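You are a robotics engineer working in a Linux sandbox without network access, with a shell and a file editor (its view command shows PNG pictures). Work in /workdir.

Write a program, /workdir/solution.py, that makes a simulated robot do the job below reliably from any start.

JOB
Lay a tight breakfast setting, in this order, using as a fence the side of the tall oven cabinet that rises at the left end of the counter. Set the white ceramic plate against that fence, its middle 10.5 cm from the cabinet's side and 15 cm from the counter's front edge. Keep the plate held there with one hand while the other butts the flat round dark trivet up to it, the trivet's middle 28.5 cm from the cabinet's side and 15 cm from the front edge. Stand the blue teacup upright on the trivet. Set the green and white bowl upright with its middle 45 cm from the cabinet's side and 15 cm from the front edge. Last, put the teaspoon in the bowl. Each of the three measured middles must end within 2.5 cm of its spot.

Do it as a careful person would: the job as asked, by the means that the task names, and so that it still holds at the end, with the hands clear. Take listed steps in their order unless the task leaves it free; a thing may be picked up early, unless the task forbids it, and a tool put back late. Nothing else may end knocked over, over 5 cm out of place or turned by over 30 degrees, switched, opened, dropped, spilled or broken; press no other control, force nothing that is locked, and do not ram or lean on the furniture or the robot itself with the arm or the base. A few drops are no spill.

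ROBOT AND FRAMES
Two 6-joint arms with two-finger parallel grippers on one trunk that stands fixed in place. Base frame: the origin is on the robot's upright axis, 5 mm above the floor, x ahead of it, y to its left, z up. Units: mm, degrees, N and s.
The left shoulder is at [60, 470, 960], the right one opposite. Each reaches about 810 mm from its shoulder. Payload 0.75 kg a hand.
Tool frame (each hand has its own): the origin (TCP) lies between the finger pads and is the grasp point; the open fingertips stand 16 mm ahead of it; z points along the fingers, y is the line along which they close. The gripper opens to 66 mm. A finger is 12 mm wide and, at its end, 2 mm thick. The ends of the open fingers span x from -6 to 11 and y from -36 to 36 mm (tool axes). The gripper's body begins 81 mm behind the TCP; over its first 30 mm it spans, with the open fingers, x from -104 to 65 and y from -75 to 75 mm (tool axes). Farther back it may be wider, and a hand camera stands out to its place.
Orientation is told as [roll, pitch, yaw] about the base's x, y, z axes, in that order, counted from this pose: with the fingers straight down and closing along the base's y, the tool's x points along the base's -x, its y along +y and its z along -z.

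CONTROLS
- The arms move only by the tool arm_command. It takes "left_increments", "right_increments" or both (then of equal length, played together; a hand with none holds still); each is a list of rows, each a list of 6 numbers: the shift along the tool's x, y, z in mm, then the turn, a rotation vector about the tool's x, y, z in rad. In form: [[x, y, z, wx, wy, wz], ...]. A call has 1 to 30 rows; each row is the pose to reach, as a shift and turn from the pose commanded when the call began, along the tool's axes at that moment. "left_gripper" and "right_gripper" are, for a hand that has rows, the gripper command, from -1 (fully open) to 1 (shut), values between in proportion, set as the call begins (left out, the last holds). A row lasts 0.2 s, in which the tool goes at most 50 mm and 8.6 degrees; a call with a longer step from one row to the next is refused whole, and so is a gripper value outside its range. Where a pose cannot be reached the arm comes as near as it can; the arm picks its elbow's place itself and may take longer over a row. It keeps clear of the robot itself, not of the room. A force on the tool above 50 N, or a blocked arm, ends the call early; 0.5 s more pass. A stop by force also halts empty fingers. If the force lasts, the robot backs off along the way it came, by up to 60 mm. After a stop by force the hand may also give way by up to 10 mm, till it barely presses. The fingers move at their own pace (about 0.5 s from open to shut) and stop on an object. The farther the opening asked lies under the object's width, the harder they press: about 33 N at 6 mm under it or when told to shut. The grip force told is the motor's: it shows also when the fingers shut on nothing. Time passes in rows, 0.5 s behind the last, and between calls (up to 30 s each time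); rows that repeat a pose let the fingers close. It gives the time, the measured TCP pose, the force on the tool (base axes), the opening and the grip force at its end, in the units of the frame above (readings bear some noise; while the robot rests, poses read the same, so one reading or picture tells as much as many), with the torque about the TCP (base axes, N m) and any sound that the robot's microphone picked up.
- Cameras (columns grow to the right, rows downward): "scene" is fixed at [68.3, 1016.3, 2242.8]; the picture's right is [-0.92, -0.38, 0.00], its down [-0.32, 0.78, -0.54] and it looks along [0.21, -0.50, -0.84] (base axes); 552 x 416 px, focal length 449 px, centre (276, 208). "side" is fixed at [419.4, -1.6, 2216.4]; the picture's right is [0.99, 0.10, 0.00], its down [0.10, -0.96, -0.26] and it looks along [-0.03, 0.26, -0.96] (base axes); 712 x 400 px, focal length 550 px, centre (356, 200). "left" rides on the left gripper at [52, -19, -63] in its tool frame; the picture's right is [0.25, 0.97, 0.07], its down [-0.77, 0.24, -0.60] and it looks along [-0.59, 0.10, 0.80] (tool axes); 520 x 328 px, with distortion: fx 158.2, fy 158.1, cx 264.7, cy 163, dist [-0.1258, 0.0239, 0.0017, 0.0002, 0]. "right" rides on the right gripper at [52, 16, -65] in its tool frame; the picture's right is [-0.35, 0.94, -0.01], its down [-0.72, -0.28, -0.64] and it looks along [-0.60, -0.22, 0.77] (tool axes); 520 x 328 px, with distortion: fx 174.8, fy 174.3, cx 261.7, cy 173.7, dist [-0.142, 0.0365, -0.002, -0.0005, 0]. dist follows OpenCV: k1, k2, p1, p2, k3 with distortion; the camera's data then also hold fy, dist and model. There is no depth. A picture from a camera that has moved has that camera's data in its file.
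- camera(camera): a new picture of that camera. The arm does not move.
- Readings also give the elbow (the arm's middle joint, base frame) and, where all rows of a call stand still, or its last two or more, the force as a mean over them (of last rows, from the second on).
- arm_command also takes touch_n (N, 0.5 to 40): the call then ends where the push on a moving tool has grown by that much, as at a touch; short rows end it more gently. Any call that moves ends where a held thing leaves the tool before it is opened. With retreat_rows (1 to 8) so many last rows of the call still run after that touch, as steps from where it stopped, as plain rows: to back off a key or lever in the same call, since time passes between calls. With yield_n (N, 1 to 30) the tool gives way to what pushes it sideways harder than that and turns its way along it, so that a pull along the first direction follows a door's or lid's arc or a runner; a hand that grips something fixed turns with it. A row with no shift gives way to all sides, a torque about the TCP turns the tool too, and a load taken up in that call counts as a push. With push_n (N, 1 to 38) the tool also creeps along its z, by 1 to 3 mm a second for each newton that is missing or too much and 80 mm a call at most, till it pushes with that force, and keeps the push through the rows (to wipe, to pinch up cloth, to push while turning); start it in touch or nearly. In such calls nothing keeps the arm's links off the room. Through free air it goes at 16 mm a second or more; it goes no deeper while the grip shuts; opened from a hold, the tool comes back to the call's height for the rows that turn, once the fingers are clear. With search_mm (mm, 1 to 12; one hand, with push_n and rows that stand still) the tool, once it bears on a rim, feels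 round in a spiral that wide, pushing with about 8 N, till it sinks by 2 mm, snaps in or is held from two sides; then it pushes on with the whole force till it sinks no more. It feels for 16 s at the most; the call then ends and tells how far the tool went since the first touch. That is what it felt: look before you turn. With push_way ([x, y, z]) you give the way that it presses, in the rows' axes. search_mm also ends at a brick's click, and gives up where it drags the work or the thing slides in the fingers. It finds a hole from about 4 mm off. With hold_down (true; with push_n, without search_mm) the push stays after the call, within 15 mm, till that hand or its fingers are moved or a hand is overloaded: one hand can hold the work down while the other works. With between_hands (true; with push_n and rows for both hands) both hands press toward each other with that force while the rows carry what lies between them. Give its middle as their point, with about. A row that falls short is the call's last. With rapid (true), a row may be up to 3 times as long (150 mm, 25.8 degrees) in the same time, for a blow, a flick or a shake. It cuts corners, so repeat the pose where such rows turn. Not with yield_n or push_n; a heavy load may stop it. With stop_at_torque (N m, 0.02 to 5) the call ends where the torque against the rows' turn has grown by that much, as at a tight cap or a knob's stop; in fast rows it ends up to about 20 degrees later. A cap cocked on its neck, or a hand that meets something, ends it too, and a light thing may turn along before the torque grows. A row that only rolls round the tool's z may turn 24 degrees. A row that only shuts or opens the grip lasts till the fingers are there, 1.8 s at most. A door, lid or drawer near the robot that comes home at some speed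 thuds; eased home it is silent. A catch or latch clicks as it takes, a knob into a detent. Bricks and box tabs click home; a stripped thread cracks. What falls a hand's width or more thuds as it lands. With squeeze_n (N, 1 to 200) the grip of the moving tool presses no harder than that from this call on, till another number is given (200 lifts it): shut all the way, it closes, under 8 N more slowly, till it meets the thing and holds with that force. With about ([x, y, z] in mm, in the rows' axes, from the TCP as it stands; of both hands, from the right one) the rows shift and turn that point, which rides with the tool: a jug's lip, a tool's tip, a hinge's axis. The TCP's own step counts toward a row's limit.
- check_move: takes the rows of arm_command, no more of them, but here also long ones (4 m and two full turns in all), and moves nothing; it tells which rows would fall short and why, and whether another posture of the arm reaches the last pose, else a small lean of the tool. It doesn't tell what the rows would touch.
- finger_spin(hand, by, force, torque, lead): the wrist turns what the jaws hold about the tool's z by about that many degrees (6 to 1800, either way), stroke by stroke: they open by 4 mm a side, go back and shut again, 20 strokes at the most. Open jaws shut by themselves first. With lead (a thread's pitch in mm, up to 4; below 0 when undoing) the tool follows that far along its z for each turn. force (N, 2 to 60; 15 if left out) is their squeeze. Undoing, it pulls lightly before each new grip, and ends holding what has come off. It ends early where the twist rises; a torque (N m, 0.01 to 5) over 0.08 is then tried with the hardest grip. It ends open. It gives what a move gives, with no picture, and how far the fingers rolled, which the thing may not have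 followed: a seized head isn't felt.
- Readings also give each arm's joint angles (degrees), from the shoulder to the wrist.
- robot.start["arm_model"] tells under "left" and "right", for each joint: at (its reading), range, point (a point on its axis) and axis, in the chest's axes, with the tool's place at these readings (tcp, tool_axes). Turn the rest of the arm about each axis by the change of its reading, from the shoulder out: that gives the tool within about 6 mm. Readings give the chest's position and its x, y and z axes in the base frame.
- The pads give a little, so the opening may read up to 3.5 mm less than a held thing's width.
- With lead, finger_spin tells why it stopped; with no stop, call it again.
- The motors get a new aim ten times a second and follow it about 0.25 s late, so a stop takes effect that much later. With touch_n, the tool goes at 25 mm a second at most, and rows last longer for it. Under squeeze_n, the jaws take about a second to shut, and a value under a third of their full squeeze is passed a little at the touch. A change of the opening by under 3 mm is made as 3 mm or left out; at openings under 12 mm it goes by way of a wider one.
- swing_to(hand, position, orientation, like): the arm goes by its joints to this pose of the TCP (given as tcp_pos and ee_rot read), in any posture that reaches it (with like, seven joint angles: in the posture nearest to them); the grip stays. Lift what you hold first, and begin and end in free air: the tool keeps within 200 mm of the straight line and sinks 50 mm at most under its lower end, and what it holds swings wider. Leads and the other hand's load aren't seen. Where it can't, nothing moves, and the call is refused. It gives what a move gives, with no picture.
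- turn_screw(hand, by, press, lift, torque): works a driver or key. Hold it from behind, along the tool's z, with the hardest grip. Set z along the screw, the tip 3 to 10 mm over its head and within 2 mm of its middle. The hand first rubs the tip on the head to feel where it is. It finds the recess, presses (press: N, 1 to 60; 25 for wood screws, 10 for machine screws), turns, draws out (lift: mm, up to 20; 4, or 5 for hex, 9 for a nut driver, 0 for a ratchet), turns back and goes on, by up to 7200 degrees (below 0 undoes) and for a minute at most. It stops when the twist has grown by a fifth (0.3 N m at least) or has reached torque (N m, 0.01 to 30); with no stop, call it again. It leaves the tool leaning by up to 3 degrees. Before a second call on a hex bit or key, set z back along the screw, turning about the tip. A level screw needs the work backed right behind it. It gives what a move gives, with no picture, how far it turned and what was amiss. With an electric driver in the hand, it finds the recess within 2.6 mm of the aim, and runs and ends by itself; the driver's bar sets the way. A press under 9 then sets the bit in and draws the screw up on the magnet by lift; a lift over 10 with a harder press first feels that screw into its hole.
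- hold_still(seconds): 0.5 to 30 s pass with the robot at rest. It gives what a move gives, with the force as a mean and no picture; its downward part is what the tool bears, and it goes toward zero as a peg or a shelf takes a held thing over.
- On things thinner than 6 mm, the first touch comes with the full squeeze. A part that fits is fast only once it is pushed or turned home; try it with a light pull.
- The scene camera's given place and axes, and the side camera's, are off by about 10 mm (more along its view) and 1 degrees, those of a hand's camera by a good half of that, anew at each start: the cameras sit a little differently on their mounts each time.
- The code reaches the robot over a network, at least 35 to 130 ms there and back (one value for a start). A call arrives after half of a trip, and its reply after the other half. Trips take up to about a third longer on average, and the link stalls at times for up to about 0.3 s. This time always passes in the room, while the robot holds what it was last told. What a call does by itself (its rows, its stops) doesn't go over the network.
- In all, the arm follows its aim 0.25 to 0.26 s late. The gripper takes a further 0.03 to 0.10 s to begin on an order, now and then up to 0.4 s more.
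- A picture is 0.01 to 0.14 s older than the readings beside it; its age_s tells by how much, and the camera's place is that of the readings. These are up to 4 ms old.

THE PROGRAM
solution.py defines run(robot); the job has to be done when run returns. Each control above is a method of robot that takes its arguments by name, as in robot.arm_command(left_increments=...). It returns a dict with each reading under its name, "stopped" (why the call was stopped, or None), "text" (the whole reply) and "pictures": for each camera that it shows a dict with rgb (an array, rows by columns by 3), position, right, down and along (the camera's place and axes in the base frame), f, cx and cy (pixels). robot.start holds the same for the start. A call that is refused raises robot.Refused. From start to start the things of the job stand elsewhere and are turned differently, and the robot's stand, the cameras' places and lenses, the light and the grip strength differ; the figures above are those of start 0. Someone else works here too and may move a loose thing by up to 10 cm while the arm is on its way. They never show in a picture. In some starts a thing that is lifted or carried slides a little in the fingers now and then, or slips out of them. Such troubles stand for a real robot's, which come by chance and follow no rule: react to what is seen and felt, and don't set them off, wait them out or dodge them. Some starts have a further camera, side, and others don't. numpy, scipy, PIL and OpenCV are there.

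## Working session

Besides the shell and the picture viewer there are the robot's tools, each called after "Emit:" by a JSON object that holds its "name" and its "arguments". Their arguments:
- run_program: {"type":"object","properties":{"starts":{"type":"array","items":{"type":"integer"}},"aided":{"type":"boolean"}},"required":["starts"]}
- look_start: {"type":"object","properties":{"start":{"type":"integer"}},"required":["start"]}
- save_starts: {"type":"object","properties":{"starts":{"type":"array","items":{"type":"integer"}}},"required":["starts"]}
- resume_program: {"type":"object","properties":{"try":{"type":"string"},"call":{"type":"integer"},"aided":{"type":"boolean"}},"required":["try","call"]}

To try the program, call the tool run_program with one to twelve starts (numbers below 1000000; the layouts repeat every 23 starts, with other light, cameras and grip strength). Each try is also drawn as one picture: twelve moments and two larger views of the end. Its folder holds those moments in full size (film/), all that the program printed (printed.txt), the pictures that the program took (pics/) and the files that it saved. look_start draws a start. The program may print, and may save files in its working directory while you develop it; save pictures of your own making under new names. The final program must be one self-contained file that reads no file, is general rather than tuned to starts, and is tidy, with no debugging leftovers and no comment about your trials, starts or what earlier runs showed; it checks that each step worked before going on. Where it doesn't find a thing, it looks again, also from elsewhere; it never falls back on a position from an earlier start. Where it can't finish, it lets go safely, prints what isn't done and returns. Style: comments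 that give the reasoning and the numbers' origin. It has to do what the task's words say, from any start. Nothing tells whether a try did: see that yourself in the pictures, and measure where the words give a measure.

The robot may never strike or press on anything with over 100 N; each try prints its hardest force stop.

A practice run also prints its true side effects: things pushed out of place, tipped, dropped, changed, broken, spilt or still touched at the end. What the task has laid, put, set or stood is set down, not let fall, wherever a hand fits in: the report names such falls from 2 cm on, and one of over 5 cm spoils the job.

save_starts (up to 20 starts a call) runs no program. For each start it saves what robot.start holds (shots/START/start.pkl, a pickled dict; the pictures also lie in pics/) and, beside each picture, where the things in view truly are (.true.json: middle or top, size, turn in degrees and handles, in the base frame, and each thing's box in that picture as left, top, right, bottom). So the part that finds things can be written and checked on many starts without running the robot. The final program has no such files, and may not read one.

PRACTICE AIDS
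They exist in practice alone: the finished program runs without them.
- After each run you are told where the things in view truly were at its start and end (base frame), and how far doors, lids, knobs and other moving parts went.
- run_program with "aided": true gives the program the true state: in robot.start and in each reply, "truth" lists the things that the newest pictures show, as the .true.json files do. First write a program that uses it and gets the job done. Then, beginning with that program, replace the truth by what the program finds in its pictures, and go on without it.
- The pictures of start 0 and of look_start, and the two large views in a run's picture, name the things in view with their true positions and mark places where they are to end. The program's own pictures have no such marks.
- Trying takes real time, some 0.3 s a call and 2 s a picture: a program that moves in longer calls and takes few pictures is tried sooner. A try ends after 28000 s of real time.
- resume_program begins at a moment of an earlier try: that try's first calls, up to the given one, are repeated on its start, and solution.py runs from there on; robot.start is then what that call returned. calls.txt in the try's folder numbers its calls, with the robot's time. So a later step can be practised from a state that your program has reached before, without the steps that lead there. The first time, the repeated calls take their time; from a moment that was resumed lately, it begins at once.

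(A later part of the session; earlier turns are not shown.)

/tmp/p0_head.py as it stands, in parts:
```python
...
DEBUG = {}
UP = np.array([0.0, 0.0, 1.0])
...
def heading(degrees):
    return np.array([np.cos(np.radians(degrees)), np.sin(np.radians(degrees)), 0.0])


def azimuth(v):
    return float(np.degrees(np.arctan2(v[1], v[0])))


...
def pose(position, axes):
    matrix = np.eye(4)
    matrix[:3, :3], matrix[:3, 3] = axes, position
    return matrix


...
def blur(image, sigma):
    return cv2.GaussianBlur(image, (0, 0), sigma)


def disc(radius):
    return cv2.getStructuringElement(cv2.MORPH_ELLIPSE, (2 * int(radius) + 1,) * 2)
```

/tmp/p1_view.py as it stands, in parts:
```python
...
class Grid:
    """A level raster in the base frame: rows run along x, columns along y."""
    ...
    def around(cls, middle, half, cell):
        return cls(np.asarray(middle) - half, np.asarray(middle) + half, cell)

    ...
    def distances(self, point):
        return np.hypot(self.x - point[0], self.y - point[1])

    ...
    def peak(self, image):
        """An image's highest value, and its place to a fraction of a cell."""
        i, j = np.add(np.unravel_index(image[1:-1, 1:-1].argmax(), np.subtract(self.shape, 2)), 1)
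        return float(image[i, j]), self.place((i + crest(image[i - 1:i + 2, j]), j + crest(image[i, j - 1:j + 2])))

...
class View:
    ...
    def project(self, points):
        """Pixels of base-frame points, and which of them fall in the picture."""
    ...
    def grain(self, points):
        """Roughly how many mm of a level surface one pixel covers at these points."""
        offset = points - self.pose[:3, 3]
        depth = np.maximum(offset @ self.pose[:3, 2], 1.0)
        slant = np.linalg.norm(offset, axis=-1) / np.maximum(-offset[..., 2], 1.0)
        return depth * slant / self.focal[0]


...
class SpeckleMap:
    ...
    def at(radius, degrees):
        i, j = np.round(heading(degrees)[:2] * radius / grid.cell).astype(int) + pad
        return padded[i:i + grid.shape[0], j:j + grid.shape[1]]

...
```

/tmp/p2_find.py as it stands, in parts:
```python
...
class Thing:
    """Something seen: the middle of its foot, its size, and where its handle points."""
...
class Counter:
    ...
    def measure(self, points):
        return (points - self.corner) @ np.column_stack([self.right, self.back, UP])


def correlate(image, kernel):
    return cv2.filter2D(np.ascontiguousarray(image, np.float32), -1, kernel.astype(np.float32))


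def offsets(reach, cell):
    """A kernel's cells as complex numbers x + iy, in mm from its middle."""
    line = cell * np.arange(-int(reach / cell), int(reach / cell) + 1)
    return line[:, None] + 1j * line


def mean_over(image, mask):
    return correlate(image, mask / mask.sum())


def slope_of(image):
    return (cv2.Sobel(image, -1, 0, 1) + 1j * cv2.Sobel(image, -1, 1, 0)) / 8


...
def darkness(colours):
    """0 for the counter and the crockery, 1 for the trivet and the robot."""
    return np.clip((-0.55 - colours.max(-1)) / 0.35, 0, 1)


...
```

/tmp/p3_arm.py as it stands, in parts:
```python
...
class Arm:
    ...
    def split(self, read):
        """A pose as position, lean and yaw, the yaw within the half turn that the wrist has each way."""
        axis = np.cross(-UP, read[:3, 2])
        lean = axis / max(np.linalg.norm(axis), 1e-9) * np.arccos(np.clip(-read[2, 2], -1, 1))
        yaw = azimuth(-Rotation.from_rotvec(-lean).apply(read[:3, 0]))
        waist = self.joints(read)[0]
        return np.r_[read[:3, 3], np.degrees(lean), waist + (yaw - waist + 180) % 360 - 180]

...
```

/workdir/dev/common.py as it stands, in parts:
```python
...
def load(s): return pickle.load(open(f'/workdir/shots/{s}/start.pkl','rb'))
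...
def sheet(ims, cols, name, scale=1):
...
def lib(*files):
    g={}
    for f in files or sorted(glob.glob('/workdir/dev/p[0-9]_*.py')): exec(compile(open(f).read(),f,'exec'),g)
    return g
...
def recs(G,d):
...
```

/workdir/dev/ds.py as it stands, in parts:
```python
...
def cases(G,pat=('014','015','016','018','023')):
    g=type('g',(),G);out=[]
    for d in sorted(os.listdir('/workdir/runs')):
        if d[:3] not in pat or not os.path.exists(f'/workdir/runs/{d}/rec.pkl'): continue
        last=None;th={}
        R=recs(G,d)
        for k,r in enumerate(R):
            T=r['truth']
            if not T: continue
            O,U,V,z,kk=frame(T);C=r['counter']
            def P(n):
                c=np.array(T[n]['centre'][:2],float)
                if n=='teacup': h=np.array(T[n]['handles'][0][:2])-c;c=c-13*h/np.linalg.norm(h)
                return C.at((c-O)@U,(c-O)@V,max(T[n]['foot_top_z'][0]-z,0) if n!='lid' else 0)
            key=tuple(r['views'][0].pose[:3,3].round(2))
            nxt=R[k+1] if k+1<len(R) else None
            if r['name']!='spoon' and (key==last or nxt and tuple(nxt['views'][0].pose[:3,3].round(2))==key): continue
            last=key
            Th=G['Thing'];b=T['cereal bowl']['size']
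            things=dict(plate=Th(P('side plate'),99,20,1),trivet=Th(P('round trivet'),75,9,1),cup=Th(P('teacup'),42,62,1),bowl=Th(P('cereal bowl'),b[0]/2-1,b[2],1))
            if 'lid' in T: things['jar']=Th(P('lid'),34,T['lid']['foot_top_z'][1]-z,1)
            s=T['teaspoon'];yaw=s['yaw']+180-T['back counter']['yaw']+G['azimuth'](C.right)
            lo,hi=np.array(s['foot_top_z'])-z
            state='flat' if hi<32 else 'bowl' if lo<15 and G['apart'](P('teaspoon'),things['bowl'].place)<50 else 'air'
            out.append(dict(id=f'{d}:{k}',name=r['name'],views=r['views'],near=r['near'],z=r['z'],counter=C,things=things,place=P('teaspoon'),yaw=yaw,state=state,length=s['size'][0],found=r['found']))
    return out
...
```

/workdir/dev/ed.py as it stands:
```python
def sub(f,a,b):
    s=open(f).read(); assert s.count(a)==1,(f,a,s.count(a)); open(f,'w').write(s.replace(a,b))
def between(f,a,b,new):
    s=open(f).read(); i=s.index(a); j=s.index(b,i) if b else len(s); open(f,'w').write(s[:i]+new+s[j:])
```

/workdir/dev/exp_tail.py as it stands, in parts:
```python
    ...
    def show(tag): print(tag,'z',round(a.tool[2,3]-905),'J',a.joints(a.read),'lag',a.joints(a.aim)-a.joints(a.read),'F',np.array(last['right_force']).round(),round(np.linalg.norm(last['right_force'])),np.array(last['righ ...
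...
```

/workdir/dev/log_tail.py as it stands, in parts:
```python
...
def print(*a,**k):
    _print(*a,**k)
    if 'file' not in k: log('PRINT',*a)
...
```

```bash
cd /workdir/dev; sed -i 's/out.append(dict(id/yield (dict(id/; /^    return out/d' ds.py; python3 ds.py
cat > sp.py <<'E'
def in_sight(view, points, things, margin):
    """Where the sight lines to these points pass all the things by this margin."""
    eye, clear = view.pose[:3, 3], np.ones(points.shape[:-1], bool)
    for thing in things:
        for z in thing.place[2] + np.arange(thing.height, 0, -15):
            crossing = eye + (points - eye) * ((z - eye[2]) / (points[..., 2:] - eye[2]))
            clear &= np.linalg.norm((crossing - thing.place)[..., :2], axis=-1) > thing.radius + margin
    return clear


def past_robot(view, colours):
    """Where a view laid on a 2 mm grid doesn't show the robot: black, and wider than the spoon's head."""
    dark = (darkness(colours - view.white) > 0.5).astype(np.uint8)
    dark = cv2.morphologyEx(dark, cv2.MORPH_CLOSE, disc(P['close']))  # the hand's housing has slots
    robot = dark & cv2.dilate(cv2.erode(dark, disc(P['core'])), disc(P['reach']))
    return cv2.dilate(robot, disc(2)) == 0

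P=dict(close=4,core=10,reach=26,med=15,sat=0.015,h0=0.03,h1=0.05,band=6.5,prior=0.3,m=5)

def spoon_signs(view, grid, z, things):
    points = grid.points(z + 6)
    colours, seen = view.colours(points)
    seen = seen & past_robot(view, colours) & in_sight(view, points, things, P['m'])
    grey = blur(colours.mean(2), 0.6)
    ground = cv2.medianBlur(np.clip(grey * 80 - 195, 0, 255).astype(np.uint8), P['med'])
    slope = slope_of(grey - ground.astype(np.float32) / 80)
    lines = slope ** 2 / (np.abs(slope) ** 2 + P['sat'] ** 2)
    glitter = np.clip((np.abs(slope) - P['h0']) / P['h1'], 0, 1)
    return seen.astype(np.float32), glitter, lines


def find_spoon(views, z, grid, allowed, things):
    signs = [spoon_signs(view, grid, z, things) for view in views]
    shown = sum(seen for seen, _, _ in signs) + P['prior']
    glitter = sum(seen * g for seen, g, _ in signs) / shown
    lines = sum(seen * l for seen, _, l in signs) / shown
    DEBUG['g'],DEBUG['l']=glitter,lines
    DEBUG['maps']={}

    def rate(length, yaw):
        cells = offsets(length / 2 + 20, grid.cell) * np.exp(-1j * np.radians(yaw)) * 140 / length
        along, across = cells.real, cells.imag  # for a 140 mm spoon, whose head is 44 by 29 mm
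        oval = np.hypot((along + 48) / 22, across / 14.5)
        halo = (oval > 1.3) & (oval < 1.8)
        head = mean_over(glitter, oval < 1) - mean_over(glitter, halo)
        stem = (along > -20) & (along < 68)
        lengthwise = -(lines * np.exp(-2j * np.radians(yaw))).real
        handle = mean_over(lengthwise, stem & (np.abs(across) < P['band'])) - mean_over(lengthwise, stem & (np.abs(np.abs(across) - 18) < 4)).clip(0)
        M = np.sqrt(np.maximum(head, 0) * np.maximum(handle, 0))
        if length==140: DEBUG['maps'][yaw]=M
        score, place = grid.peak(allowed * M)
        return Thing(np.r_[place, z], length / 2, 14.0, score, heading(yaw))

    rough = max((rate(140, yaw) for yaw in range(0, 360, 6)), key=lambda spoon: spoon.score)
    return max((rate(length, azimuth(rough.handle) + yaw) for length in (130, 140, 150) for yaw in (-2, 0, 2)),
               key=lambda spoon: spoon.score)
E
cat > t46.py <<'E'
from ds import *
G=lib();exec(open('sp.py').read(),G);globals().update(G)
for a in sys.argv[2:]: k,v=a.split('=');P[k]=eval(v)
res=[]
for c in cases(G):
    if c['name']!='spoon' or c['state']=='air': continue
    C=c['counter'];z=c['z']
    if len(c['views'])>3:
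        corners = np.array([C.at(u, v) for u in (-20, 950) for v in (-40, 500)]);grid=Grid(corners.min(0), corners.max(0), 2.0)
    else: grid=Grid.around(c['place'],250,2.0)
    u, v, _ = np.moveaxis(C.measure(grid.points(z)), 2, 0);allowed = 1.0 * ((u > 40) & (v > 10) & (v < 450))
    allowed *= np.any([view.on_hand & view.project(grid.points(z))[1] for view in c['views']], axis=0)
    views=[v for v in c['views'] if v.name!='side' or not P.get('noside')]
    t=find_spoon(views,z,grid,allowed,list(c['things'].values()))
    tr=fa=0;d=grid.distances(c['place'])
    for yaw,M in DEBUG['maps'].items():
        dy=abs((yaw-c['yaw']+180)%360-180);M=M*allowed
        if c['state']=='flat' and dy<30:
            fa=max(fa,M[d>28].max())
            if dy<8: tr=max(tr,M[d<14].max())
        else: fa=max(fa,M.max())
    e=t.place-c['place'];h=heading(c['yaw'])
    res.append((c['id'],c['state'],len(views),tr,fa,e@h,e@np.cross(UP,h),(azimuth(t.handle)-c['yaw']+180)%360-180,2*t.radius-c['length'],c['found']['score']))
    if sys.argv[1]=='v': print('%s %s n%d true %.2f false %.2f err %.0f %.0f %.0f dl %.0f old %.2f'%res[-1],'<<' if c['state']=='flat' and tr<fa+0.1 or c['state']!='flat' and fa>0.3 else '',flush=True)
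F=np.array([r[3:] for r in res if r[1]=='flat']);A=np.array([r[3:] for r in res])
print(sys.argv[2:],len(F),'wrong',(F[:,0]<F[:,1]).sum(),'true pct',np.percentile(F[:,0],[0,5,15,50])*100,'false',np.percentile(A[:,1],[50,85,95,100])*100,'ratio',np.percentile(F[:,0]/F[:,1],[0,5,15,50])*100)
E
time python3 t46.py v
```

```text
Counter({(False, 'flat', False): 693, (True, 'flat', False): 159, (False, 'bowl', False): 130, (True, 'bowl', False): 45, (True, 'flat', True): 29, (False, 'air', False): 26})
014_start1:4 flat n5 true 0.57 false 0.40 err 5 13 -4 dl 0 old 0.64 
014_start1:19 flat n3 true 0.55 false 0.34 err 3 12 -2 dl 0 old 0.82 
014_start1:20 flat n3 true 0.48 false 0.33 err 4 11 -2 dl 0 old 0.67 
014_start1:24 bowl n3 true 0.00 false 0.32 err 60 -18 -112 dl 0 old 0.28 <<
014_start16:4 flat n5 true 0.44 false 0.40 err 1 12 -3 dl -1 old 0.42 <<
014_start16:19 flat n3 true 0.48 false 0.41 err 2 11 -3 dl -1 old 0.66 <<
014_start16:20 flat n3 true 0.42 false 0.39 err -0 12 -3 dl -1 old 0.73 <<
014_start16:21 flat n3 true 0.42 false 0.39 err 1 11 -1 dl -1 old 0.71 <<
014_start16:22 flat n3 true 0.37 false 0.41 err -25 55 59 dl 9 old 0.56 <<
014_start16:26 bowl n3 true 0.00 false 0.25 err 41 67 -40 dl -11 old 0.29 
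014_start2:4 flat n5 true 0.52 false 0.32 err 2 4 1 dl -7 old 0.61 
014_start2:19 flat n3 true 0.42 false 0.25 err 2 4 1 dl 3 old 0.78 
014_start2:20 flat n3 true 0.47 false 0.30 err 0 4 1 dl -7 old 0.60 
014_start2:24 bowl n3 true 0.00 false 0.18 err 43 -69 56 dl -7 old 0.51 
015_start12:4 flat n4 true 0.56 false 0.32 err -4 6 0 dl 8 old 0.64 
015_start15:4 flat n4 true 0.46 false 0.49 err 16 -12 -7 dl 4 old 0.54 <<
015_start15:33 flat n2 true 0.44 false 0.39 err 12 -15 -7 dl 4 old 0.65 <<
015_start15:34 flat n2 true 0.40 false 0.33 err 4 -11 -9 dl -6 old 0.66 <<
015_start15:36 bowl n2 true 0.00 false 0.22 err 84 10 -113 dl -6 old 1.00 
015_start18:4 flat n4 true 0.39 false 0.38 err 14 -16 2 dl 2 old 0.26 <<
015_start3:4 flat n5 true 0.47 false 0.30 err 7 9 6 dl -3 old 0.46 
015_start3:92 flat n3 true 0.46 false 0.29 err 8 9 2 dl -3 old 0.45 
015_start3:93 flat n3 true 0.43 false 0.25 err 4 8 4 dl -3 old 0.42 
015_start3:95 bowl n3 true 0.00 false 0.16 err -74 -238 -96 dl 7 old 1.00 
015_start4:4 flat n4 true 0.27 false 0.39 err 9 -21 2 dl 9 old 0.48 <<
015_start5:4 flat n4 true 0.65 false 0.43 err -4 -8 -1 dl 5 old 0.66 
015_start5:22 flat n2 true 0.59 false 0.38 err -3 -9 -1 dl -5 old 0.82 
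015_start5:23 flat n2 true 0.53 false 0.45 err -1 -8 -1 dl -5 old 0.62 <<
015_start5:25 bowl n2 true 0.00 false 0.24 err -167 -6 -55 dl 5 old 1.00 
015_start5:30 bowl n2 true 0.00 false 0.21 err -86 -69 -23 dl -15 old 1.00 
015_start7:4 flat n5 true 0.59 false 0.40 err 3 -6 2 dl -1 old 0.61 
015_start7:26 flat n3 true 0.32 false 0.33 err -63 -45 -98 dl -1 old 0.65 <<
015_start7:27 flat n3 true 0.39 false 0.37 err 8 -2 4 dl -1 old 0.48 <<
015_start7:28 flat n3 true 0.29 false 0.31 err 17 -2 2 dl -11 old 0.72 <<
015_start7:29 flat n3 true 0.42 false 0.31 err 10 -3 0 dl -11 old 0.73 
015_start7:30 flat n3 true 0.51 false 0.31 err 4 -3 0 dl -1 old 0.79 
015_start7:31 flat n3 true 0.48 false 0.23 err 4 -3 0 dl -1 old 0.71 
015_start7:32 flat n3 true 0.55 false 0.34 err 2 -5 2 dl -1 old 0.69 
015_start7:33 flat n3 true 0.53 false 0.31 err 2 -4 2 dl -1 old 0.83 
015_start7:34 flat n3 true 0.40 false 0.25 err 3 -4 2 dl -1 old 0.72 
015_start7:36 bowl n3 true 0.00 false 0.19 err 190 -121 70 dl -11 old 1.00 
015_start7:41 bowl n3 true 0.00 false 0.22 err -121 -197 158 dl -1 old 1.00 
015_start8:4 flat n5 true 0.43 false 0.26 err -2 0 0 dl -5 old 0.49 
015_start8:25 flat n3 true 0.42 false 0.30 err -6 -1 -2 dl -5 old 0.65 
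015_start8:26 flat n3 true 0.48 false 0.27 err 1 -0 0 dl 5 old 0.59 
015_start8:27 flat n3 true 0.46 false 0.29 err -1 2 -1 dl -5 old 0.76 
015_start8:28 flat n3 true 0.49 false 0.32 err -4 1 -3 dl -5 old 0.80 
015_start8:29 flat n3 true 0.41 false 0.25 err 1 2 -5 dl 5 old 0.59 
015_start8:31 bowl n3 true 0.00 false 0.17 err 96 -219 -3 dl -15 old 1.00 
015_start8:36 bowl n3 true 0.00 false 0.16 err 189 153 163 dl -15 old 1.00 
016_start11:4 flat n5 true 0.43 false 0.34 err -1 0 -2 dl -7 old 0.26 <<
016_start11:23 flat n2 true 0.00 false 0.22 err 154 17 -176 dl -17 old 0.38 <<
016_start11:24 flat n2 true 0.44 false 0.26 err -4 1 -2 dl -7 old 0.31 
016_start11:25 flat n2 true 0.49 false 0.27 err -2 -1 -4 dl -7 old 0.27 
016_start11:26 flat n2 true 0.49 false 0.27 err -2 -1 -4 dl -7 old 0.54 
016_start11:27 flat n2 true 0.55 false 0.34 err -0 0 -0 dl 3 old 0.92 
016_start11:28 flat n2 true 0.43 false 0.31 err -0 1 -0 dl 3 old 0.79 
016_start11:30 bowl n2 true 0.00 false 0.18 err -77 -175 140 dl -17 old 1.00 
016_start11:35 bowl n2 true 0.00 false 0.29 err 296 -72 158 dl -7 old 0.46 
016_start11:39 bowl n2 true 0.00 false 0.15 err 92 -102 -170 dl -7 old 0.29 
016_start11:40 bowl n2 true 0.00 false 0.29 err 228 -92 130 dl -7 old 0.42 
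016_start11:41 bowl n2 true 0.00 false 0.17 err -65 -195 142 dl -17 old 0.44 
016_start11:42 bowl n2 true 0.00 false 0.19 err 113 -6 110 dl -17 old 0.61 
016_start11:43 bowl n2 true 0.00 false 0.19 err -59 -199 134 dl -17 old 1.00 
016_start11:48 bowl n2 true 0.00 false 0.23 err 326 -111 -24 dl -17 old 0.30 
016_start11:49 bowl n2 true 0.00 false 0.30 err 288 -125 120 dl -17 old 1.00 <<
016_start11:57 bowl n2 true 0.00 false 0.25 err 282 -123 122 dl -7 old 0.58 
016_start12:4 flat n6 true 0.56 false 0.31 err -3 3 -0 dl 8 old 0.61 
016_start12:21 flat n3 true 0.48 false 0.33 err 3 1 -0 dl 18 old 0.85 
016_start12:22 flat n3 true 0.34 false 0.26 err -3 8 -8 dl -2 old 0.73 <<
016_start12:24 bowl n3 true 0.00 false 0.21 err -292 144 -157 dl -2 old 1.00 
016_start12:30 bowl n3 true 0.00 false 0.19 err -73 72 -161 dl -2 old 1.00 
016_start15:4 flat n5 true 0.52 false 0.39 err 8 -9 -7 dl -6 old 0.53 
016_start18:4 flat n5 true 0.49 false 0.39 err 8 -10 -0 dl 2 old 0.25 
016_start18:21 flat n2 true 0.32 false 0.31 err 7 -6 -0 dl 2 old 0.34 <<
016_start18:22 flat n2 true 0.28 false 0.33 err -30 -59 -82 dl -8 old 0.33 <<
016_start18:23 flat n2 true 0.25 false 0.33 err -30 -61 -80 dl 2 old 0.38 <<
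016_start18:24 flat n2 true 0.27 false 0.33 err -30 -59 -82 dl -8 old 0.38 <<
016_start18:25 flat n2 true 0.28 false 0.32 err -30 -59 -82 dl -8 old 0.38 <<
016_start18:26 flat n2 true 0.29 false 0.32 err -30 -60 -80 dl -8 old 0.38 <<
016_start18:27 flat n2 true 0.27 false 0.33 err -30 -60 -80 dl -8 old 0.38 <<
016_start18:28 flat n2 true 0.29 false 0.32 err -30 -62 -80 dl 2 old 0.37 <<
016_start18:29 flat n2 true 0.29 false 0.33 err -30 -61 -80 dl 2 old 0.38 <<
016_start18:30 flat n2 true 0.32 false 0.34 err -29 -62 -80 dl 2 old 0.38 <<
016_start18:31 flat n2 true 0.29 false 0.34 err -30 -59 -82 dl -8 old 0.38 <<
016_start18:32 flat n2 true 0.26 false 0.32 err -29 -59 -82 dl -8 old 0.38 <<
016_start18:33 flat n2 true 0.28 false 0.32 err -30 -61 -80 dl 2 old 0.38 <<
016_start18:34 flat n2 true 0.26 false 0.33 err -30 -59 -82 dl -8 old 0.38 <<
016_start18:35 flat n2 true 0.30 false 0.32 err -30 -62 -80 dl 2 old 0.38 <<
016_start3:4 flat n6 true 0.48 false 0.31 err 7 10 4 dl -3 old 0.47 
016_start3:21 flat n3 true 0.45 false 0.28 err 4 8 4 dl -3 old 0.48 
016_start3:22 flat n3 true 0.44 false 0.26 err 8 10 4 dl -3 old 0.35 
016_start3:23 flat n3 true 0.45 false 0.26 err 5 9 2 dl -3 old 0.52 
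016_start3:24 flat n3 true 0.44 false 0.30 err 4 9 4 dl -3 old 0.37 
016_start3:25 flat n3 true 0.42 false 0.29 err 5 9 4 dl -3 old 0.41 
016_start3:26 flat n3 true 0.50 false 0.27 err 2 9 4 dl -3 old 0.36 
016_start3:27 flat n3 true 0.09 false 0.29 err -132 -225 30 dl -13 old 0.39 <<
016_start3:28 flat n3 true 0.46 false 0.28 err 5 9 4 dl -3 old 0.54 
016_start3:29 flat n3 true 0.42 false 0.26 err 5 8 6 dl -13 old 0.36 
016_start3:30 flat n3 true 0.48 false 0.28 err 1 9 4 dl -3 old 0.40 
016_start3:31 flat n3 true 0.32 false 0.24 err 8 10 6 dl 7 old 0.46 <<
016_start3:32 flat n3 true 0.44 false 0.26 err 2 9 2 dl -3 old 0.45 
016_start3:33 flat n3 true 0.43 false 0.28 err 10 11 4 dl 7 old 0.42 
016_start3:34 flat n3 true 0.46 false 0.27 err 3 9 2 dl -3 old 0.38 
016_start3:35 flat n3 true 0.06 false 0.29 err -134 -226 32 dl -13 old 0.39 <<
016_start3:36 flat n3 true 0.48 false 0.28 err 5 9 4 dl -3 old 0.31 
016_start3:37 flat n3 true 0.39 false 0.28 err 5 9 2 dl -3 old 0.41 
016_start3:38 flat n3 true 0.47 false 0.26 err 1 9 4 dl -13 old 0.43 
016_start3:39 flat n3 true 0.45 false 0.25 err 1 7 4 dl -13 old 0.31 
016_start3:40 flat n3 true 0.45 false 0.27 err 4 9 4 dl -3 old 0.38 
016_start3:41 flat n3 true 0.46 false 0.28 err 8 10 4 dl -3 old 0.37 
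016_start3:42 flat n3 true 0.25 false 0.32 err 14 6 177 dl -13 old 0.52 <<
016_start3:43 flat n3 true 0.05 false 0.30 err 18 7 179 dl -13 old 0.72 <<
016_start3:44 flat n3 true 0.33 false 0.34 err 18 4 -175 dl -13 old 0.64 <<
016_start3:45 flat n3 true 0.15 false 0.24 err 22 3 -175 dl -13 old 0.55 <<
016_start3:46 flat n3 true 0.21 false 0.31 err 16 7 179 dl -13 old 0.52 <<
016_start3:47 flat n3 true 0.16 false 0.31 err 19 7 179 dl -13 old 0.62 <<
016_start3:48 flat n3 true 0.17 false 0.32 err 19 7 179 dl -13 old 0.62 <<
016_start3:49 flat n3 true 0.17 false 0.31 err 19 8 177 dl -13 old 0.63 <<
016_start3:50 flat n3 true 0.12 false 0.26 err 18 8 177 dl -13 old 0.67 <<
016_start3:51 flat n3 true 0.10 false 0.30 err 19 8 177 dl -13 old 0.66 <<
016_start4:4 flat n5 true 0.47 false 0.29 err 3 -12 2 dl -1 old 0.48 
016_start4:20 flat n2 true 0.42 false 0.33 err 7 -11 -0 dl 19 old 0.77 <<
016_start4:21 flat n2 true 0.49 false 0.33 err 5 -8 2 dl 9 old 0.77 
016_start4:23 bowl n2 true 0.00 false 0.20 err 34 -81 53 dl -1 old 1.00 
016_start4:28 bowl n2 true 0.00 false 0.19 err 75 -209 -83 dl 19 old 1.00 
018_start1:4 flat n6 true 0.60 false 0.38 err 7 -4 -4 dl 0 old 0.63 
018_start1:23 flat n3 true 0.59 false 0.46 err 5 -3 -2 dl 0 old 0.90 
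018_start1:24 flat n3 true 0.56 false 0.38 err 7 -3 -2 dl 0 old 0.90 
018_start1:26 bowl n3 true 0.00 false 0.20 err -109 -106 160 dl 10 old 1.00 
018_start1:31 bowl n3 true 0.00 false 0.26 err 315 15 -134 dl 20 old 1.00 
018_start12:4 flat n6 true 0.56 false 0.32 err -4 3 -0 dl 8 old 0.61 
018_start12:23 flat n3 true 0.48 false 0.33 err -4 0 -0 dl 8 old 0.81 
018_start12:24 flat n3 true 0.33 false 0.25 err -2 7 -4 dl -2 old 0.76 <<
018_start12:25 flat n3 true 0.54 false 0.30 err -0 1 1 dl -2 old 0.81 
018_start12:26 flat n3 true 0.51 false 0.31 err 6 -0 -1 dl 18 old 0.84 
018_start12:27 flat n3 true 0.38 false 0.24 err -4 5 -7 dl -2 old 0.75 
018_start12:28 flat n3 true 0.44 false 0.22 err 4 5 4 dl 18 old 0.78 
018_start12:29 flat n3 true 0.50 false 0.27 err -5 -0 -4 dl -2 old 0.81 
018_start12:30 flat n3 true 0.28 false 0.29 err -3 1 -8 dl -2 old 0.67 <<
018_start12:32 bowl n3 true 0.00 false 0.20 err -299 132 17 dl -2 old 1.00 
018_start12:37 bowl n3 true 0.00 false 0.17 err 131 -119 -121 dl -2 old 1.00 
018_start15:4 flat n5 true 0.53 false 0.38 err 8 -10 -6 dl -6 old 0.53 
018_start18:4 flat n5 true 0.48 false 0.38 err 6 -10 -0 dl 2 old 0.26 
018_start18:24 flat n2 true 0.32 false 0.32 err 7 -6 -0 dl 2 old 0.36 <<
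018_start18:25 flat n2 true 0.00 false 0.15 err -41 2 168 dl -18 old 0.33 <<
018_start18:26 flat n2 true 0.44 false 0.36 err 5 -8 -0 dl 2 old 0.31 <<
018_start18:27 flat n2 true 0.44 false 0.36 err 5 -8 -0 dl 2 old 0.43 <<
018_start18:28 flat n2 true 0.50 false 0.37 err 6 -9 -0 dl 2 old 0.71 
018_start18:29 flat n2 true 0.48 false 0.35 err 6 -9 -0 dl 2 old 0.78 
018_start18:30 flat n2 true 0.44 false 0.33 err 6 -10 -0 dl 2 old 0.80 
018_start18:31 flat n2 true 0.51 false 0.33 err 7 -10 -0 dl 2 old 0.74 
018_start18:32 flat n2 true 0.46 false 0.34 err 5 -9 -0 dl 2 old 0.76 
018_start18:33 flat n2 true 0.43 false 0.31 err 4 -11 -0 dl 2 old 0.84 
018_start18:34 flat n2 true 0.45 false 0.31 err 4 -11 -0 dl 2 old 0.80 
018_start18:35 flat n2 true 0.46 false 0.31 err 4 -10 -0 dl 2 old 0.76 
018_start18:37 bowl n2 true 0.00 false 0.24 err 79 -246 127 dl -18 old 1.00 
018_start18:42 bowl n2 true 0.00 false 0.23 err 69 -204 -85 dl -18 old 1.00 
018_start6:4 flat n6 true 0.54 false 0.29 err 0 -2 -2 dl -2 old 0.61 
018_start6:23 flat n2 true 0.47 false 0.30 err 5 -4 -4 dl 8 old 0.55 
018_start6:24 flat n2 true 0.42 false 0.25 err -2 -5 -6 dl -2 old 0.84 
018_start6:25 flat n2 true 0.11 false 0.27 err 34 -53 -108 dl -2 old 0.81 <<
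018_start6:27 bowl n2 true 0.00 false 0.18 err 78 76 118 dl -2 old 1.00 
018_start6:32 bowl n2 true 0.00 false 0.17 err 127 -206 40 dl -2 old 1.00 
018_start8:4 flat n6 true 0.46 false 0.28 err 1 3 2 dl -5 old 0.49 
018_start8:26 flat n3 true 0.42 false 0.26 err -6 2 0 dl -5 old 0.64 
018_start8:27 flat n3 true 0.46 false 0.27 err 1 3 0 dl 5 old 0.64 
018_start8:28 flat n3 true 0.42 false 0.30 err 1 6 -1 dl -5 old 0.75 
018_start8:29 flat n3 true 0.54 false 0.30 err -2 5 -3 dl -5 old 0.74 
018_start8:30 flat n3 true 0.48 false 0.29 err -3 6 -3 dl -5 old 0.76 
018_start8:32 bowl n3 true 0.00 false 0.17 err 210 -77 43 dl 5 old 1.00 
018_start8:37 bowl n3 true 0.00 false 0.16 err -59 82 11 dl -15 old 1.00 
023_start11:5 flat n6 true 0.49 false 0.40 err -2 -2 -2 dl -7 old 0.58 <<
023_start11:51 flat n3 true 0.57 false 0.34 err -2 -3 -2 dl -7 old 0.96 
023_start11:52 flat n3 true 0.56 false 0.33 err -1 -1 -2 dl -7 old 0.48 
023_start11:53 flat n3 true 0.14 false 0.32 err 6 2 170 dl -17 old 0.40 <<
023_start11:54 flat n3 true 0.06 false 0.30 err 39 -3 6 dl -17 old 0.35 <<
023_start11:55 flat n3 true 0.39 false 0.41 err 8 1 172 dl -17 old 0.42 <<
023_start11:56 flat n3 true 0.50 false 0.32 err -2 -3 0 dl -7 old 0.69 
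023_start11:57 flat n3 true 0.42 false 0.31 err 0 -0 4 dl 3 old 0.53 
023_start11:58 flat n3 true 0.53 false 0.33 err -3 -3 0 dl -7 old 0.60 
023_start11:59 flat n3 true 0.41 false 0.31 err 1 -0 4 dl 3 old 0.56 
023_start11:60 flat n3 true 0.55 false 0.36 err -0 -3 -2 dl -7 old 0.62 
023_start11:61 flat n3 true 0.50 false 0.33 err -3 -3 0 dl -7 old 0.65 
023_start11:62 flat n3 true 0.41 false 0.33 err 0 -0 4 dl 3 old 0.52 <<
023_start11:63 flat n3 true 0.54 false 0.34 err -0 -3 0 dl -7 old 0.60 
023_start11:64 flat n3 true 0.42 false 0.29 err -3 -3 0 dl -7 old 0.55 
023_start11:65 flat n3 true 0.55 false 0.38 err 3 -3 0 dl 3 old 0.64 
023_start11:66 flat n3 true 0.50 false 0.32 err -0 -2 0 dl 3 old 0.65 
023_start11:67 flat n3 true 0.43 false 0.32 err -1 -2 -2 dl -7 old 0.57 
023_start11:68 flat n3 true 0.55 false 0.38 err -2 -3 0 dl -7 old 0.66 
023_start11:69 flat n3 true 0.48 false 0.31 err 1 -2 0 dl 3 old 0.65 
023_start11:70 flat n3 true 0.41 false 0.32 err -0 -0 4 dl 3 old 0.53 <<
023_start15:5 flat n6 true 0.55 false 0.34 err 7 0 -4 dl -6 old 0.55 
023_start15:22 flat n3 true 0.51 false 0.36 err 14 -1 -2 dl 14 old 0.73 
023_start15:23 flat n3 true 0.46 false 0.30 err 11 -4 -4 dl 4 old 0.74 
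023_start15:25 bowl n3 true 0.00 false 0.26 err -35 90 -8 dl -6 old 1.00 
023_start15:30 bowl n3 true 0.00 false 0.19 err -30 89 -8 dl -6 old 1.00 
023_start18:5 flat n6 true 0.54 false 0.37 err 7 -4 0 dl 2 old 0.58 
023_start18:22 flat n3 true 0.48 false 0.34 err 5 -5 0 dl 2 old 0.82 
023_start18:23 flat n3 true 0.05 false 0.26 err 3 -38 -122 dl -18 old 0.74 <<
023_start18:25 flat n3 true 0.52 false 0.37 err 7 -4 2 dl 2 old 0.75 
023_start18:32 flat n3 true 0.50 false 0.34 err 7 -4 2 dl 2 old 0.85 
023_start18:33 flat n3 true 0.46 false 0.32 err 8 -3 -2 dl 2 old 0.74 
023_start18:34 flat n3 true 0.49 false 0.34 err 6 -5 0 dl -8 old 0.80 
023_start18:35 flat n3 true 0.52 false 0.35 err 6 -5 0 dl 2 old 0.81 
023_start18:36 flat n3 true 0.46 false 0.37 err 4 -5 2 dl 2 old 0.84 <<
023_start18:38 bowl n3 true 0.00 false 0.18 err 106 -157 9 dl -18 old 1.00 
023_start18:43 bowl n3 true 0.00 false 0.19 err 64 -19 -109 dl -8 old 1.00 
023_start3:5 flat n6 true 0.50 false 0.31 err 7 9 6 dl -3 old 0.46 
023_start3:22 flat n3 true 0.45 false 0.26 err 5 7 4 dl -3 old 0.47 
023_start3:23 flat n3 true 0.38 false 0.25 err 13 10 4 dl 7 old 0.43 
023_start3:25 flat n3 true 0.45 false 0.29 err 7 7 2 dl -3 old 0.64 
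023_start3:26 flat n3 true 0.47 false 0.34 err 8 8 -0 dl 7 old 0.53 
023_start3:27 flat n3 true 0.44 false 0.29 err 14 8 2 dl 7 old 0.42 
023_start3:29 bowl n3 true 0.00 false 0.17 err 52 31 117 dl -13 old 1.00 
023_start3:34 bowl n3 true 0.00 false 0.17 err 55 -44 -125 dl -13 old 1.00 
023_start4:5 flat n6 true 0.45 false 0.31 err 6 -7 -0 dl 9 old 0.50 
023_start4:22 flat n3 true 0.39 false 0.30 err 1 -5 -0 dl -1 old 0.72 <<
023_start4:23 flat n3 true 0.38 false 0.31 err 8 -6 2 dl 9 old 0.69 <<
023_start4:24 flat n3 true 0.53 false 0.32 err 2 -5 2 dl -1 old 0.92 
023_start4:25 flat n3 true 0.60 false 0.34 err 1 -5 -0 dl -1 old 0.93 
023_start4:26 flat n3 true 0.50 false 0.28 err -0 -4 2 dl -1 old 0.81 
023_start4:28 bowl n3 true 0.00 false 0.19 err 139 -192 -156 dl -1 old 1.00 
023_start4:33 bowl n3 true 0.00 false 0.19 err 55 14 108 dl -1 old 1.00 
023_start7:5 flat n6 true 0.57 false 0.36 err 1 -1 2 dl -1 old 0.62 
023_start7:27 flat n3 true 0.48 false 0.34 err -2 -1 2 dl -1 old 0.63 
023_start7:28 flat n3 true 0.42 false 0.31 err -1 -2 2 dl -1 old 0.63 
023_start7:29 flat n3 true 0.56 false 0.32 err -2 -1 2 dl -1 old 0.87 
023_start7:30 flat n3 true 0.61 false 0.31 err -6 -0 2 dl -11 old 0.80 
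023_start7:31 flat n3 true 0.53 false 0.29 err -3 2 4 dl -1 old 0.73 
023_start7:33 bowl n3 true 0.00 false 0.15 err 160 -198 -82 dl -11 old 1.00 
023_start7:38 bowl n3 true 0.00 false 0.20 err -140 -168 152 dl 9 old 1.00 
[] 188 wrong 39 true pct [ 0.  12.4 29.1 45.2] false [30.5 35.3 39.2 48.8] ratio [  0.   43.9  89.8 145.5]
real	4m49.884s
user	4m44.573s
sys	0m2.511s
```

```bash
cd /workdir/dev; cat > mkds.py <<'E'
from ds import *
G=lib();out=[];seen=[]
for c in cases(G):
    if c['name']!='spoon' or c['state']=='air': continue
    key=(c['id'].split(':')[0].split('_')[1],np.r_[c['views'][0].pose[:3,3],c['place'],50*len(c['views'])])
    if any(k[0]==key[0] and np.abs(k[1]-key[1]).max()<8 for k in seen): continue
    seen.append(key)
    c['views']=[{**v.__dict__,'rgb':v.rgb.astype(np.uint8)} for v in c['views']];c['counter']=c['counter'].__dict__;c['things']={n:t.__dict__ for n,t in c['things'].items()}
    out.append(c)
pickle.dump(out,open('spds.pkl','wb'));print(len(out))
E
python3 mkds.py
cat >> ds.py <<'E'
def spds(G,ids=None):
    for c in pickle.load(open('/workdir/dev/spds.pkl','rb')):
        if ids and c['id'].replace('start','') not in ids: continue
        c=dict(c);vs=[]
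        for x in c['views']:
            v=G['View'].__new__(G['View']);v.__dict__.update(x);v.rgb=v.rgb.astype(np.float32);vs.append(v)
        c['views']=vs;c['counter']=G['Counter'](**c['counter']);c['things']={n:G['Thing'](**t) for n,t in c['things'].items()};yield c
E
sed -i 's/for c in cases(G):/for c in spds(G):/' t46.py
cat > t47.py <<'E'
from ds import *
G=lib();exec(open('sp.py').read(),G);globals().update(G)
ims=[]
for c in spds(G,sys.argv[1:]):
    g=Grid.around(c['place'],124,2.0);print(c['id'])
    vs=sorted(c['views'],key=lambda v:v.grain(c['place']))[:2]
    for v in vs:
        seen,gl,li=spoon_signs(v,g,c['z'],list(c['things'].values()))
        im=show(v,g.points(c['z']+6)).astype(np.float32);im[...,2]+=(1-(seen>0))*90
        ims+=[im.clip(0,255).astype(np.uint8)[::-1,::-1],(np.dstack([gl,np.abs(li),np.abs(li)])*(seen>0)[...,None]*255).astype(np.uint8)[::-1,::-1]]
sheet(ims,8,'o.png',1.6)
E
python3 t47.py 014_16:22 015_7:26 016_11:23 016_18:22 016_18:21 016_3:27 016_3:47 016_3:46 016_3:43 018_6:25 018_12:30 023_18:23 023_11:53 015_4:4 014_1:24
```

```text
179
014_start1:24
014_start16:22
015_start4:4
015_start7:26
016_start11:23
016_start18:21
016_start18:22
016_start3:27
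016_start3:43
016_start3:46
016_start3:47
018_start12:30
018_start6:25
023_start11:53
023_start18:23
```

View /workdir/dev/o.png

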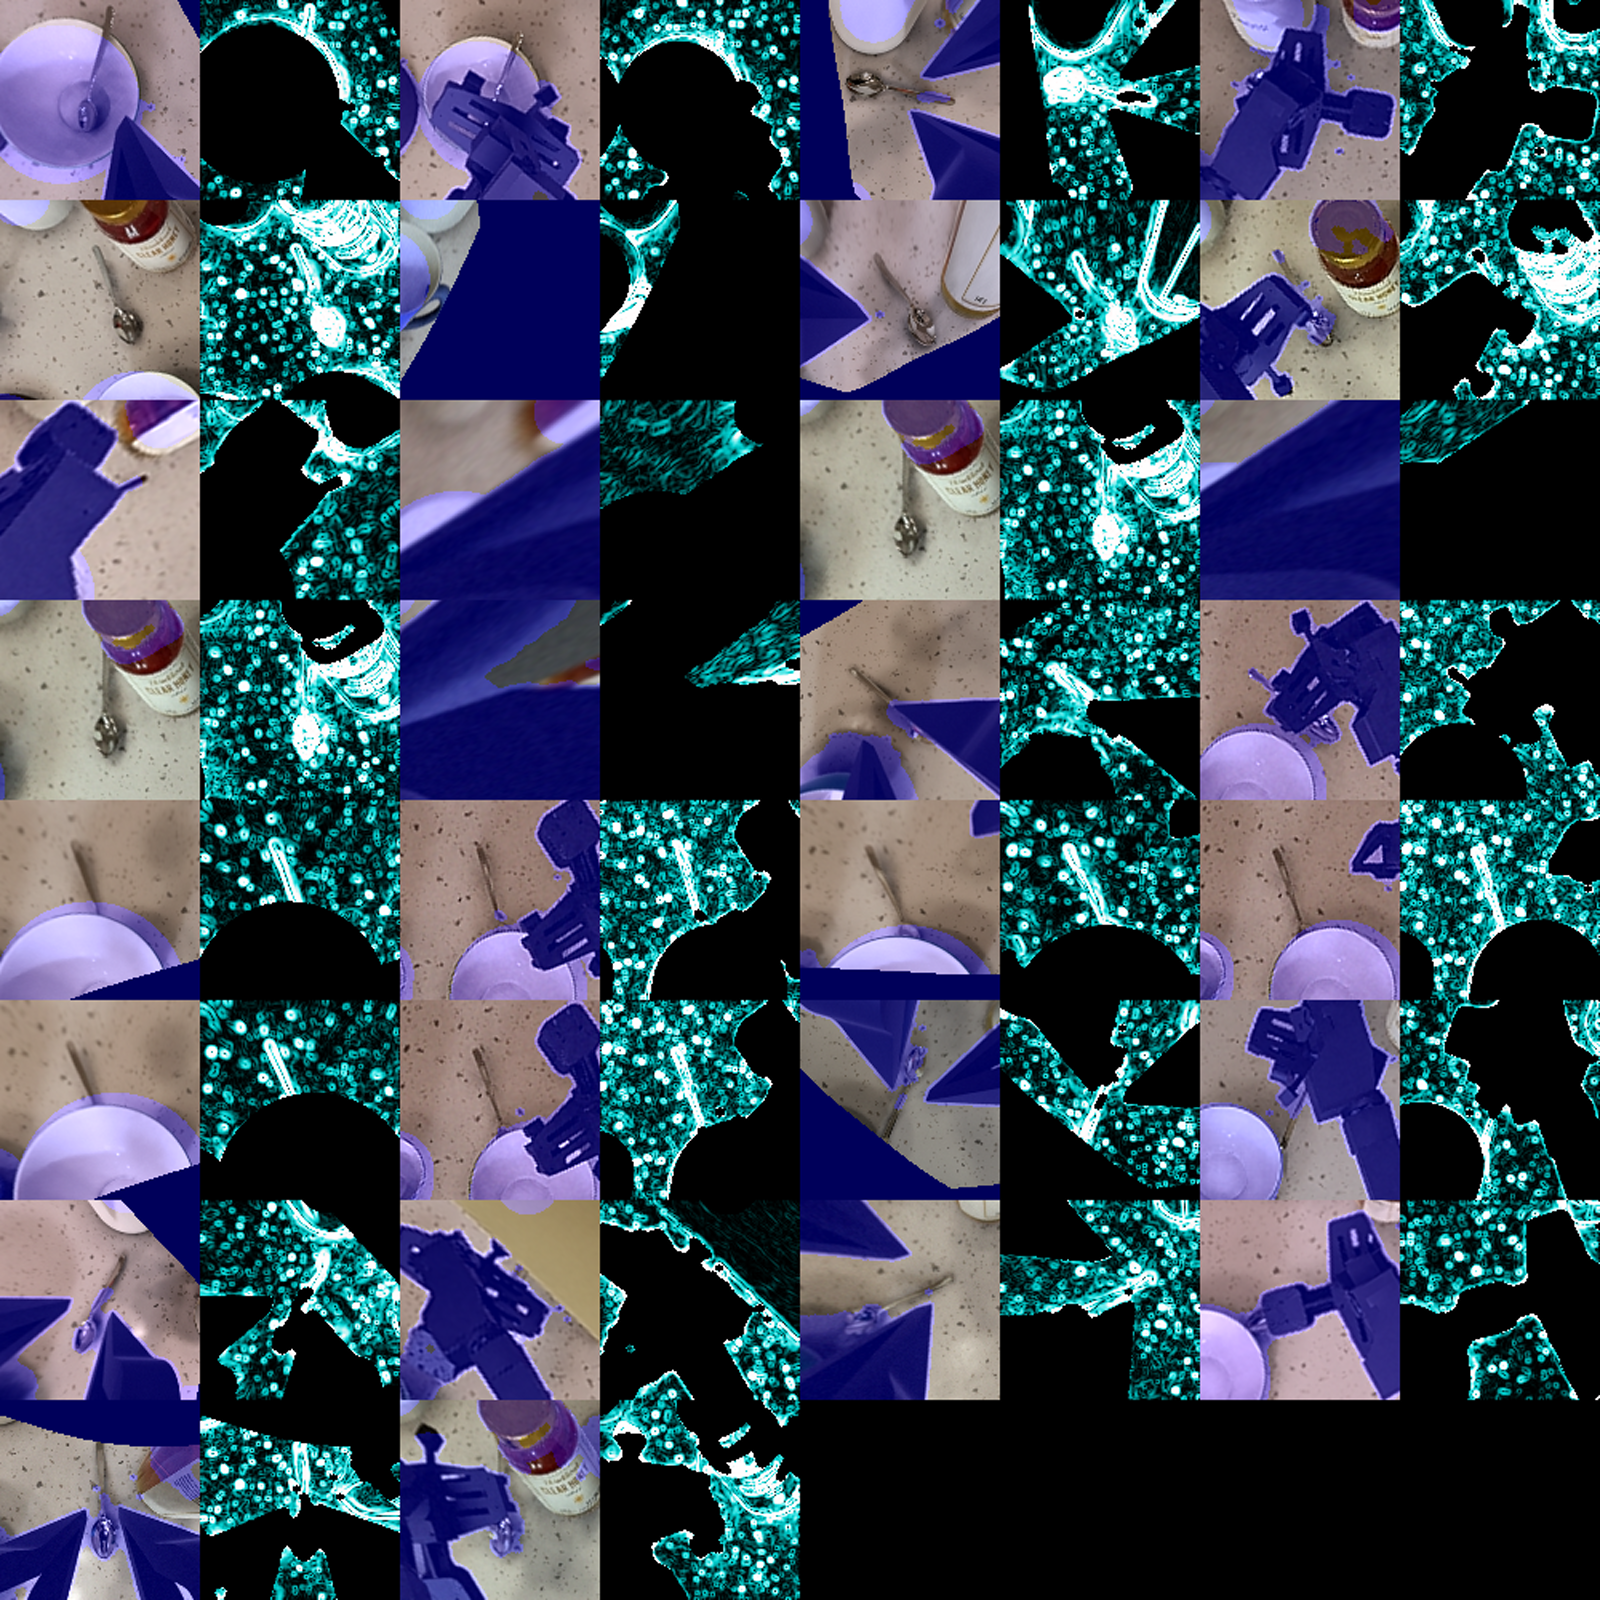

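```bash
cd /workdir/dev; python3 - <<'E'
from ed import *
sub('ds.py',"        R=recs(G,d)\n","""        R=recs(G,d);jar=None
        if R:
            r=R[0];C=r['counter'];gr=G['Grid'].around(C.at(700,350),250,2.0);jar=G['find_round']('jar',r['views'],r['z'],gr,1.0)
""")
sub('ds.py',"            if 'lid' in T: things['jar']=Th(P('lid'),34,T['lid']['foot_top_z'][1]-z,1)","            if jar.score>0.3: things['jar']=jar")
between('sp.py','def past_robot','def spoon_signs','''def past_robot(view, colours):
    """Where a view laid on a 2 mm grid doesn't show the robot: black, and wider than the spoon's head."""
    dark = (darkness(colours - view.white) > P['dk']).astype(np.uint8)
    dark = cv2.morphologyEx(dark, cv2.MORPH_OPEN, disc(P['open']))
    if not view.on_hand:
        dark = cv2.morphologyEx(dark, cv2.MORPH_CLOSE, disc(P['close']))  # the hand's housing has slots
    robot = ndimage.binary_dilation(cv2.erode(dark, disc(P['core'])), iterations=P['reach'], mask=dark)
    return cv2.dilate(robot.astype(np.uint8), disc(2)) == 0

P=dict(close=4,core=8,reach=30,med=15,sat=0.015,h0=0.03,h1=0.05,band=6.5,prior=0.3,m=8,dk=0.5,open=2,neutral=0.0,k=1.5,mode=0)

''')
between('sp.py','        head = mean_over','        if length==140','''        head = correlate(glitter, (oval < 1) / (oval < 1).sum() - halo / halo.sum())
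        if P['neutral']: head += P['neutral'] * mean_over(P['prior'] / shown, oval < 1) ** 2
        stem = (along > -20) & (along < 68)
        lengthwise = -(lines * np.exp(-2j * np.radians(yaw))).real
        handle = mean_over(lengthwise, stem & (np.abs(across) < P['band'])) - mean_over(lengthwise, stem & (np.abs(np.abs(across) - 18) < 4)).clip(0)
        head,handle=np.maximum(head, 1e-3), np.maximum(P['k']*handle, 1e-3)
        M = [np.sqrt(head*handle),2/(1/head+1/handle),np.minimum(head,handle)][P['mode']]
''')
E
grep -n "def \|^P" sp.py; python3 mkds.py
cat > t46.py <<'E'
from ds import *
cv2.setNumThreads(1)
G=lib();exec(open('sp.py').read(),G);globals().update(G)
for a in sys.argv[2:]: k,v=a.split('=');P[k]=eval(v)
res=[]
for c in spds(G):
    C=c['counter'];z=c['z']
    if len(c['views'])>3:
        corners = np.array([C.at(u, v) for u in (-20, 950) for v in (-40, 500)]);grid=Grid(corners.min(0), corners.max(0), 2.0)
    else: grid=Grid.around(c['place'],250,2.0)
    u, v, _ = np.moveaxis(C.measure(grid.points(z)), 2, 0);allowed = 1.0 * ((u > 40) & (v > 10) & (v < 450))
    allowed *= np.any([view.on_hand & view.project(grid.points(z))[1] for view in c['views']], axis=0)
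    views=[v for v in c['views'] if v.name!='side' or not P.get('noside')]
    t=find_spoon(views,z,grid,allowed,list(c['things'].values()))
    tr=fa=0;d=grid.distances(c['place']);h=heading(c['yaw'])
    for yaw,M in DEBUG['maps'].items():
        dy=abs((yaw-c['yaw']+180)%360-180);M=M*allowed
        if c['state']=='flat':
            if dy<10: tr=max(tr,M[d<22].max())
            M=M*(grid.distances(c['place']-48*h+48*heading(yaw))>35)*((d>60)|(20<dy<160))
        fa=max(fa,M.max())
    e=t.place-c['place'];dy=(azimuth(t.handle)-c['yaw']+180)%360-180
    ok=c['state']=='flat' and np.hypot(*e[:2])<26 and abs(dy)<13
    res.append((c['id'].replace('start',''),c['state'],ok,t.score,tr,fa))
F=[r for r in res if r[1]=='flat']
print(sys.argv[2:],len(F),'ok',sum(r[2] for r in F),'ok pct',np.percentile([r[3] for r in F if r[2]],[0,5,15,50])*100,'phantom',np.percentile([r[5] for r in res],[50,85,95,100])*100)
print('  wrong:',*[f'{r[0]} {r[3]:.2f}/{r[4]:.2f},' for r in F if not r[2]])
print('  phantoms:',*[f'{r[0]} {r[5]:.2f},' for r in sorted(res,key=lambda r:-r[5])[:6]])
print('  weak:',*[f'{r[0]} {r[3]:.2f},' for r in sorted([r for r in F if r[2]],key=lambda r:r[3])[:6]])
E
export OMP_NUM_THREADS=1 OPENBLAS_NUM_THREADS=1; (python3 t46.py q mode=1 > a.txt &  python3 t46.py q mode=2 > b.txt; wait); cat a.txt b.txt
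```

```text
1:def in_sight(view, points, things, margin):
11:def past_robot(view, colours):
20:P=dict(close=4,core=8,reach=30,med=15,sat=0.015,h0=0.03,h1=0.05,band=6.5,prior=0.3,m=8,dk=0.5,open=2,neutral=0.0,k=1.5,mode=0)
22:def spoon_signs(view, grid, z, things):
34:def find_spoon(views, z, grid, allowed, things):
42:    def rate(length, yaw):
179
['mode=1'] 134 ok 124 ok pct [39.9 50.6 53.  61. ] phantom [28.6 34.7 38.6 44.3]
  wrong: 016_11:23 0.37/0.00, 016_18:22 0.40/0.34, 016_18:23 0.40/0.33, 016_3:42 0.44/0.25, 016_3:43 0.44/0.17, 016_3:45 0.41/0.34, 016_3:46 0.43/0.27, 016_3:47 0.40/0.20, 016_3:50 0.40/0.17, 018_18:25 0.20/0.00,
  phantoms: 023_11:5 0.44, 015_18:4 0.41, 023_18:36 0.41, 018_18:33 0.41, 014_2:4 0.41, 015_5:4 0.40,
  weak: 016_18:21 0.40, 015_7:26 0.45, 023_4:23 0.46, 016_3:44 0.48, 016_4:20 0.49, 014_16:21 0.50,
['mode=2'] 134 ok 120 ok pct [37.5 45.2 51.7 57.8] phantom [26.5 31.3 34.5 40. ]
  wrong: 014_16:19 0.54/0.52, 014_16:20 0.46/0.43, 014_16:21 0.47/0.45, 014_16:22 0.44/0.42, 016_11:23 0.32/0.00, 016_18:21 0.36/0.33, 016_18:22 0.39/0.26, 016_18:23 0.38/0.27, 016_3:42 0.41/0.18, 016_3:43 0.39/0.10, 016_3:46 0.36/0.21, 016_3:47 0.35/0.16, 016_3:50 0.35/0.13, 018_18:25 0.18/0.00,
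  phantoms: 014_2:4 0.40, 023_11:52 0.40, 016_11:49 0.38, 016_15:4 0.37, 018_18:33 0.37, 015_15:4 0.37,
  weak: 016_3:45 0.38, 023_4:23 0.42, 015_7:26 0.43, 016_3:44 0.43, 016_4:20 0.44, 016_11:28 0.45,
```

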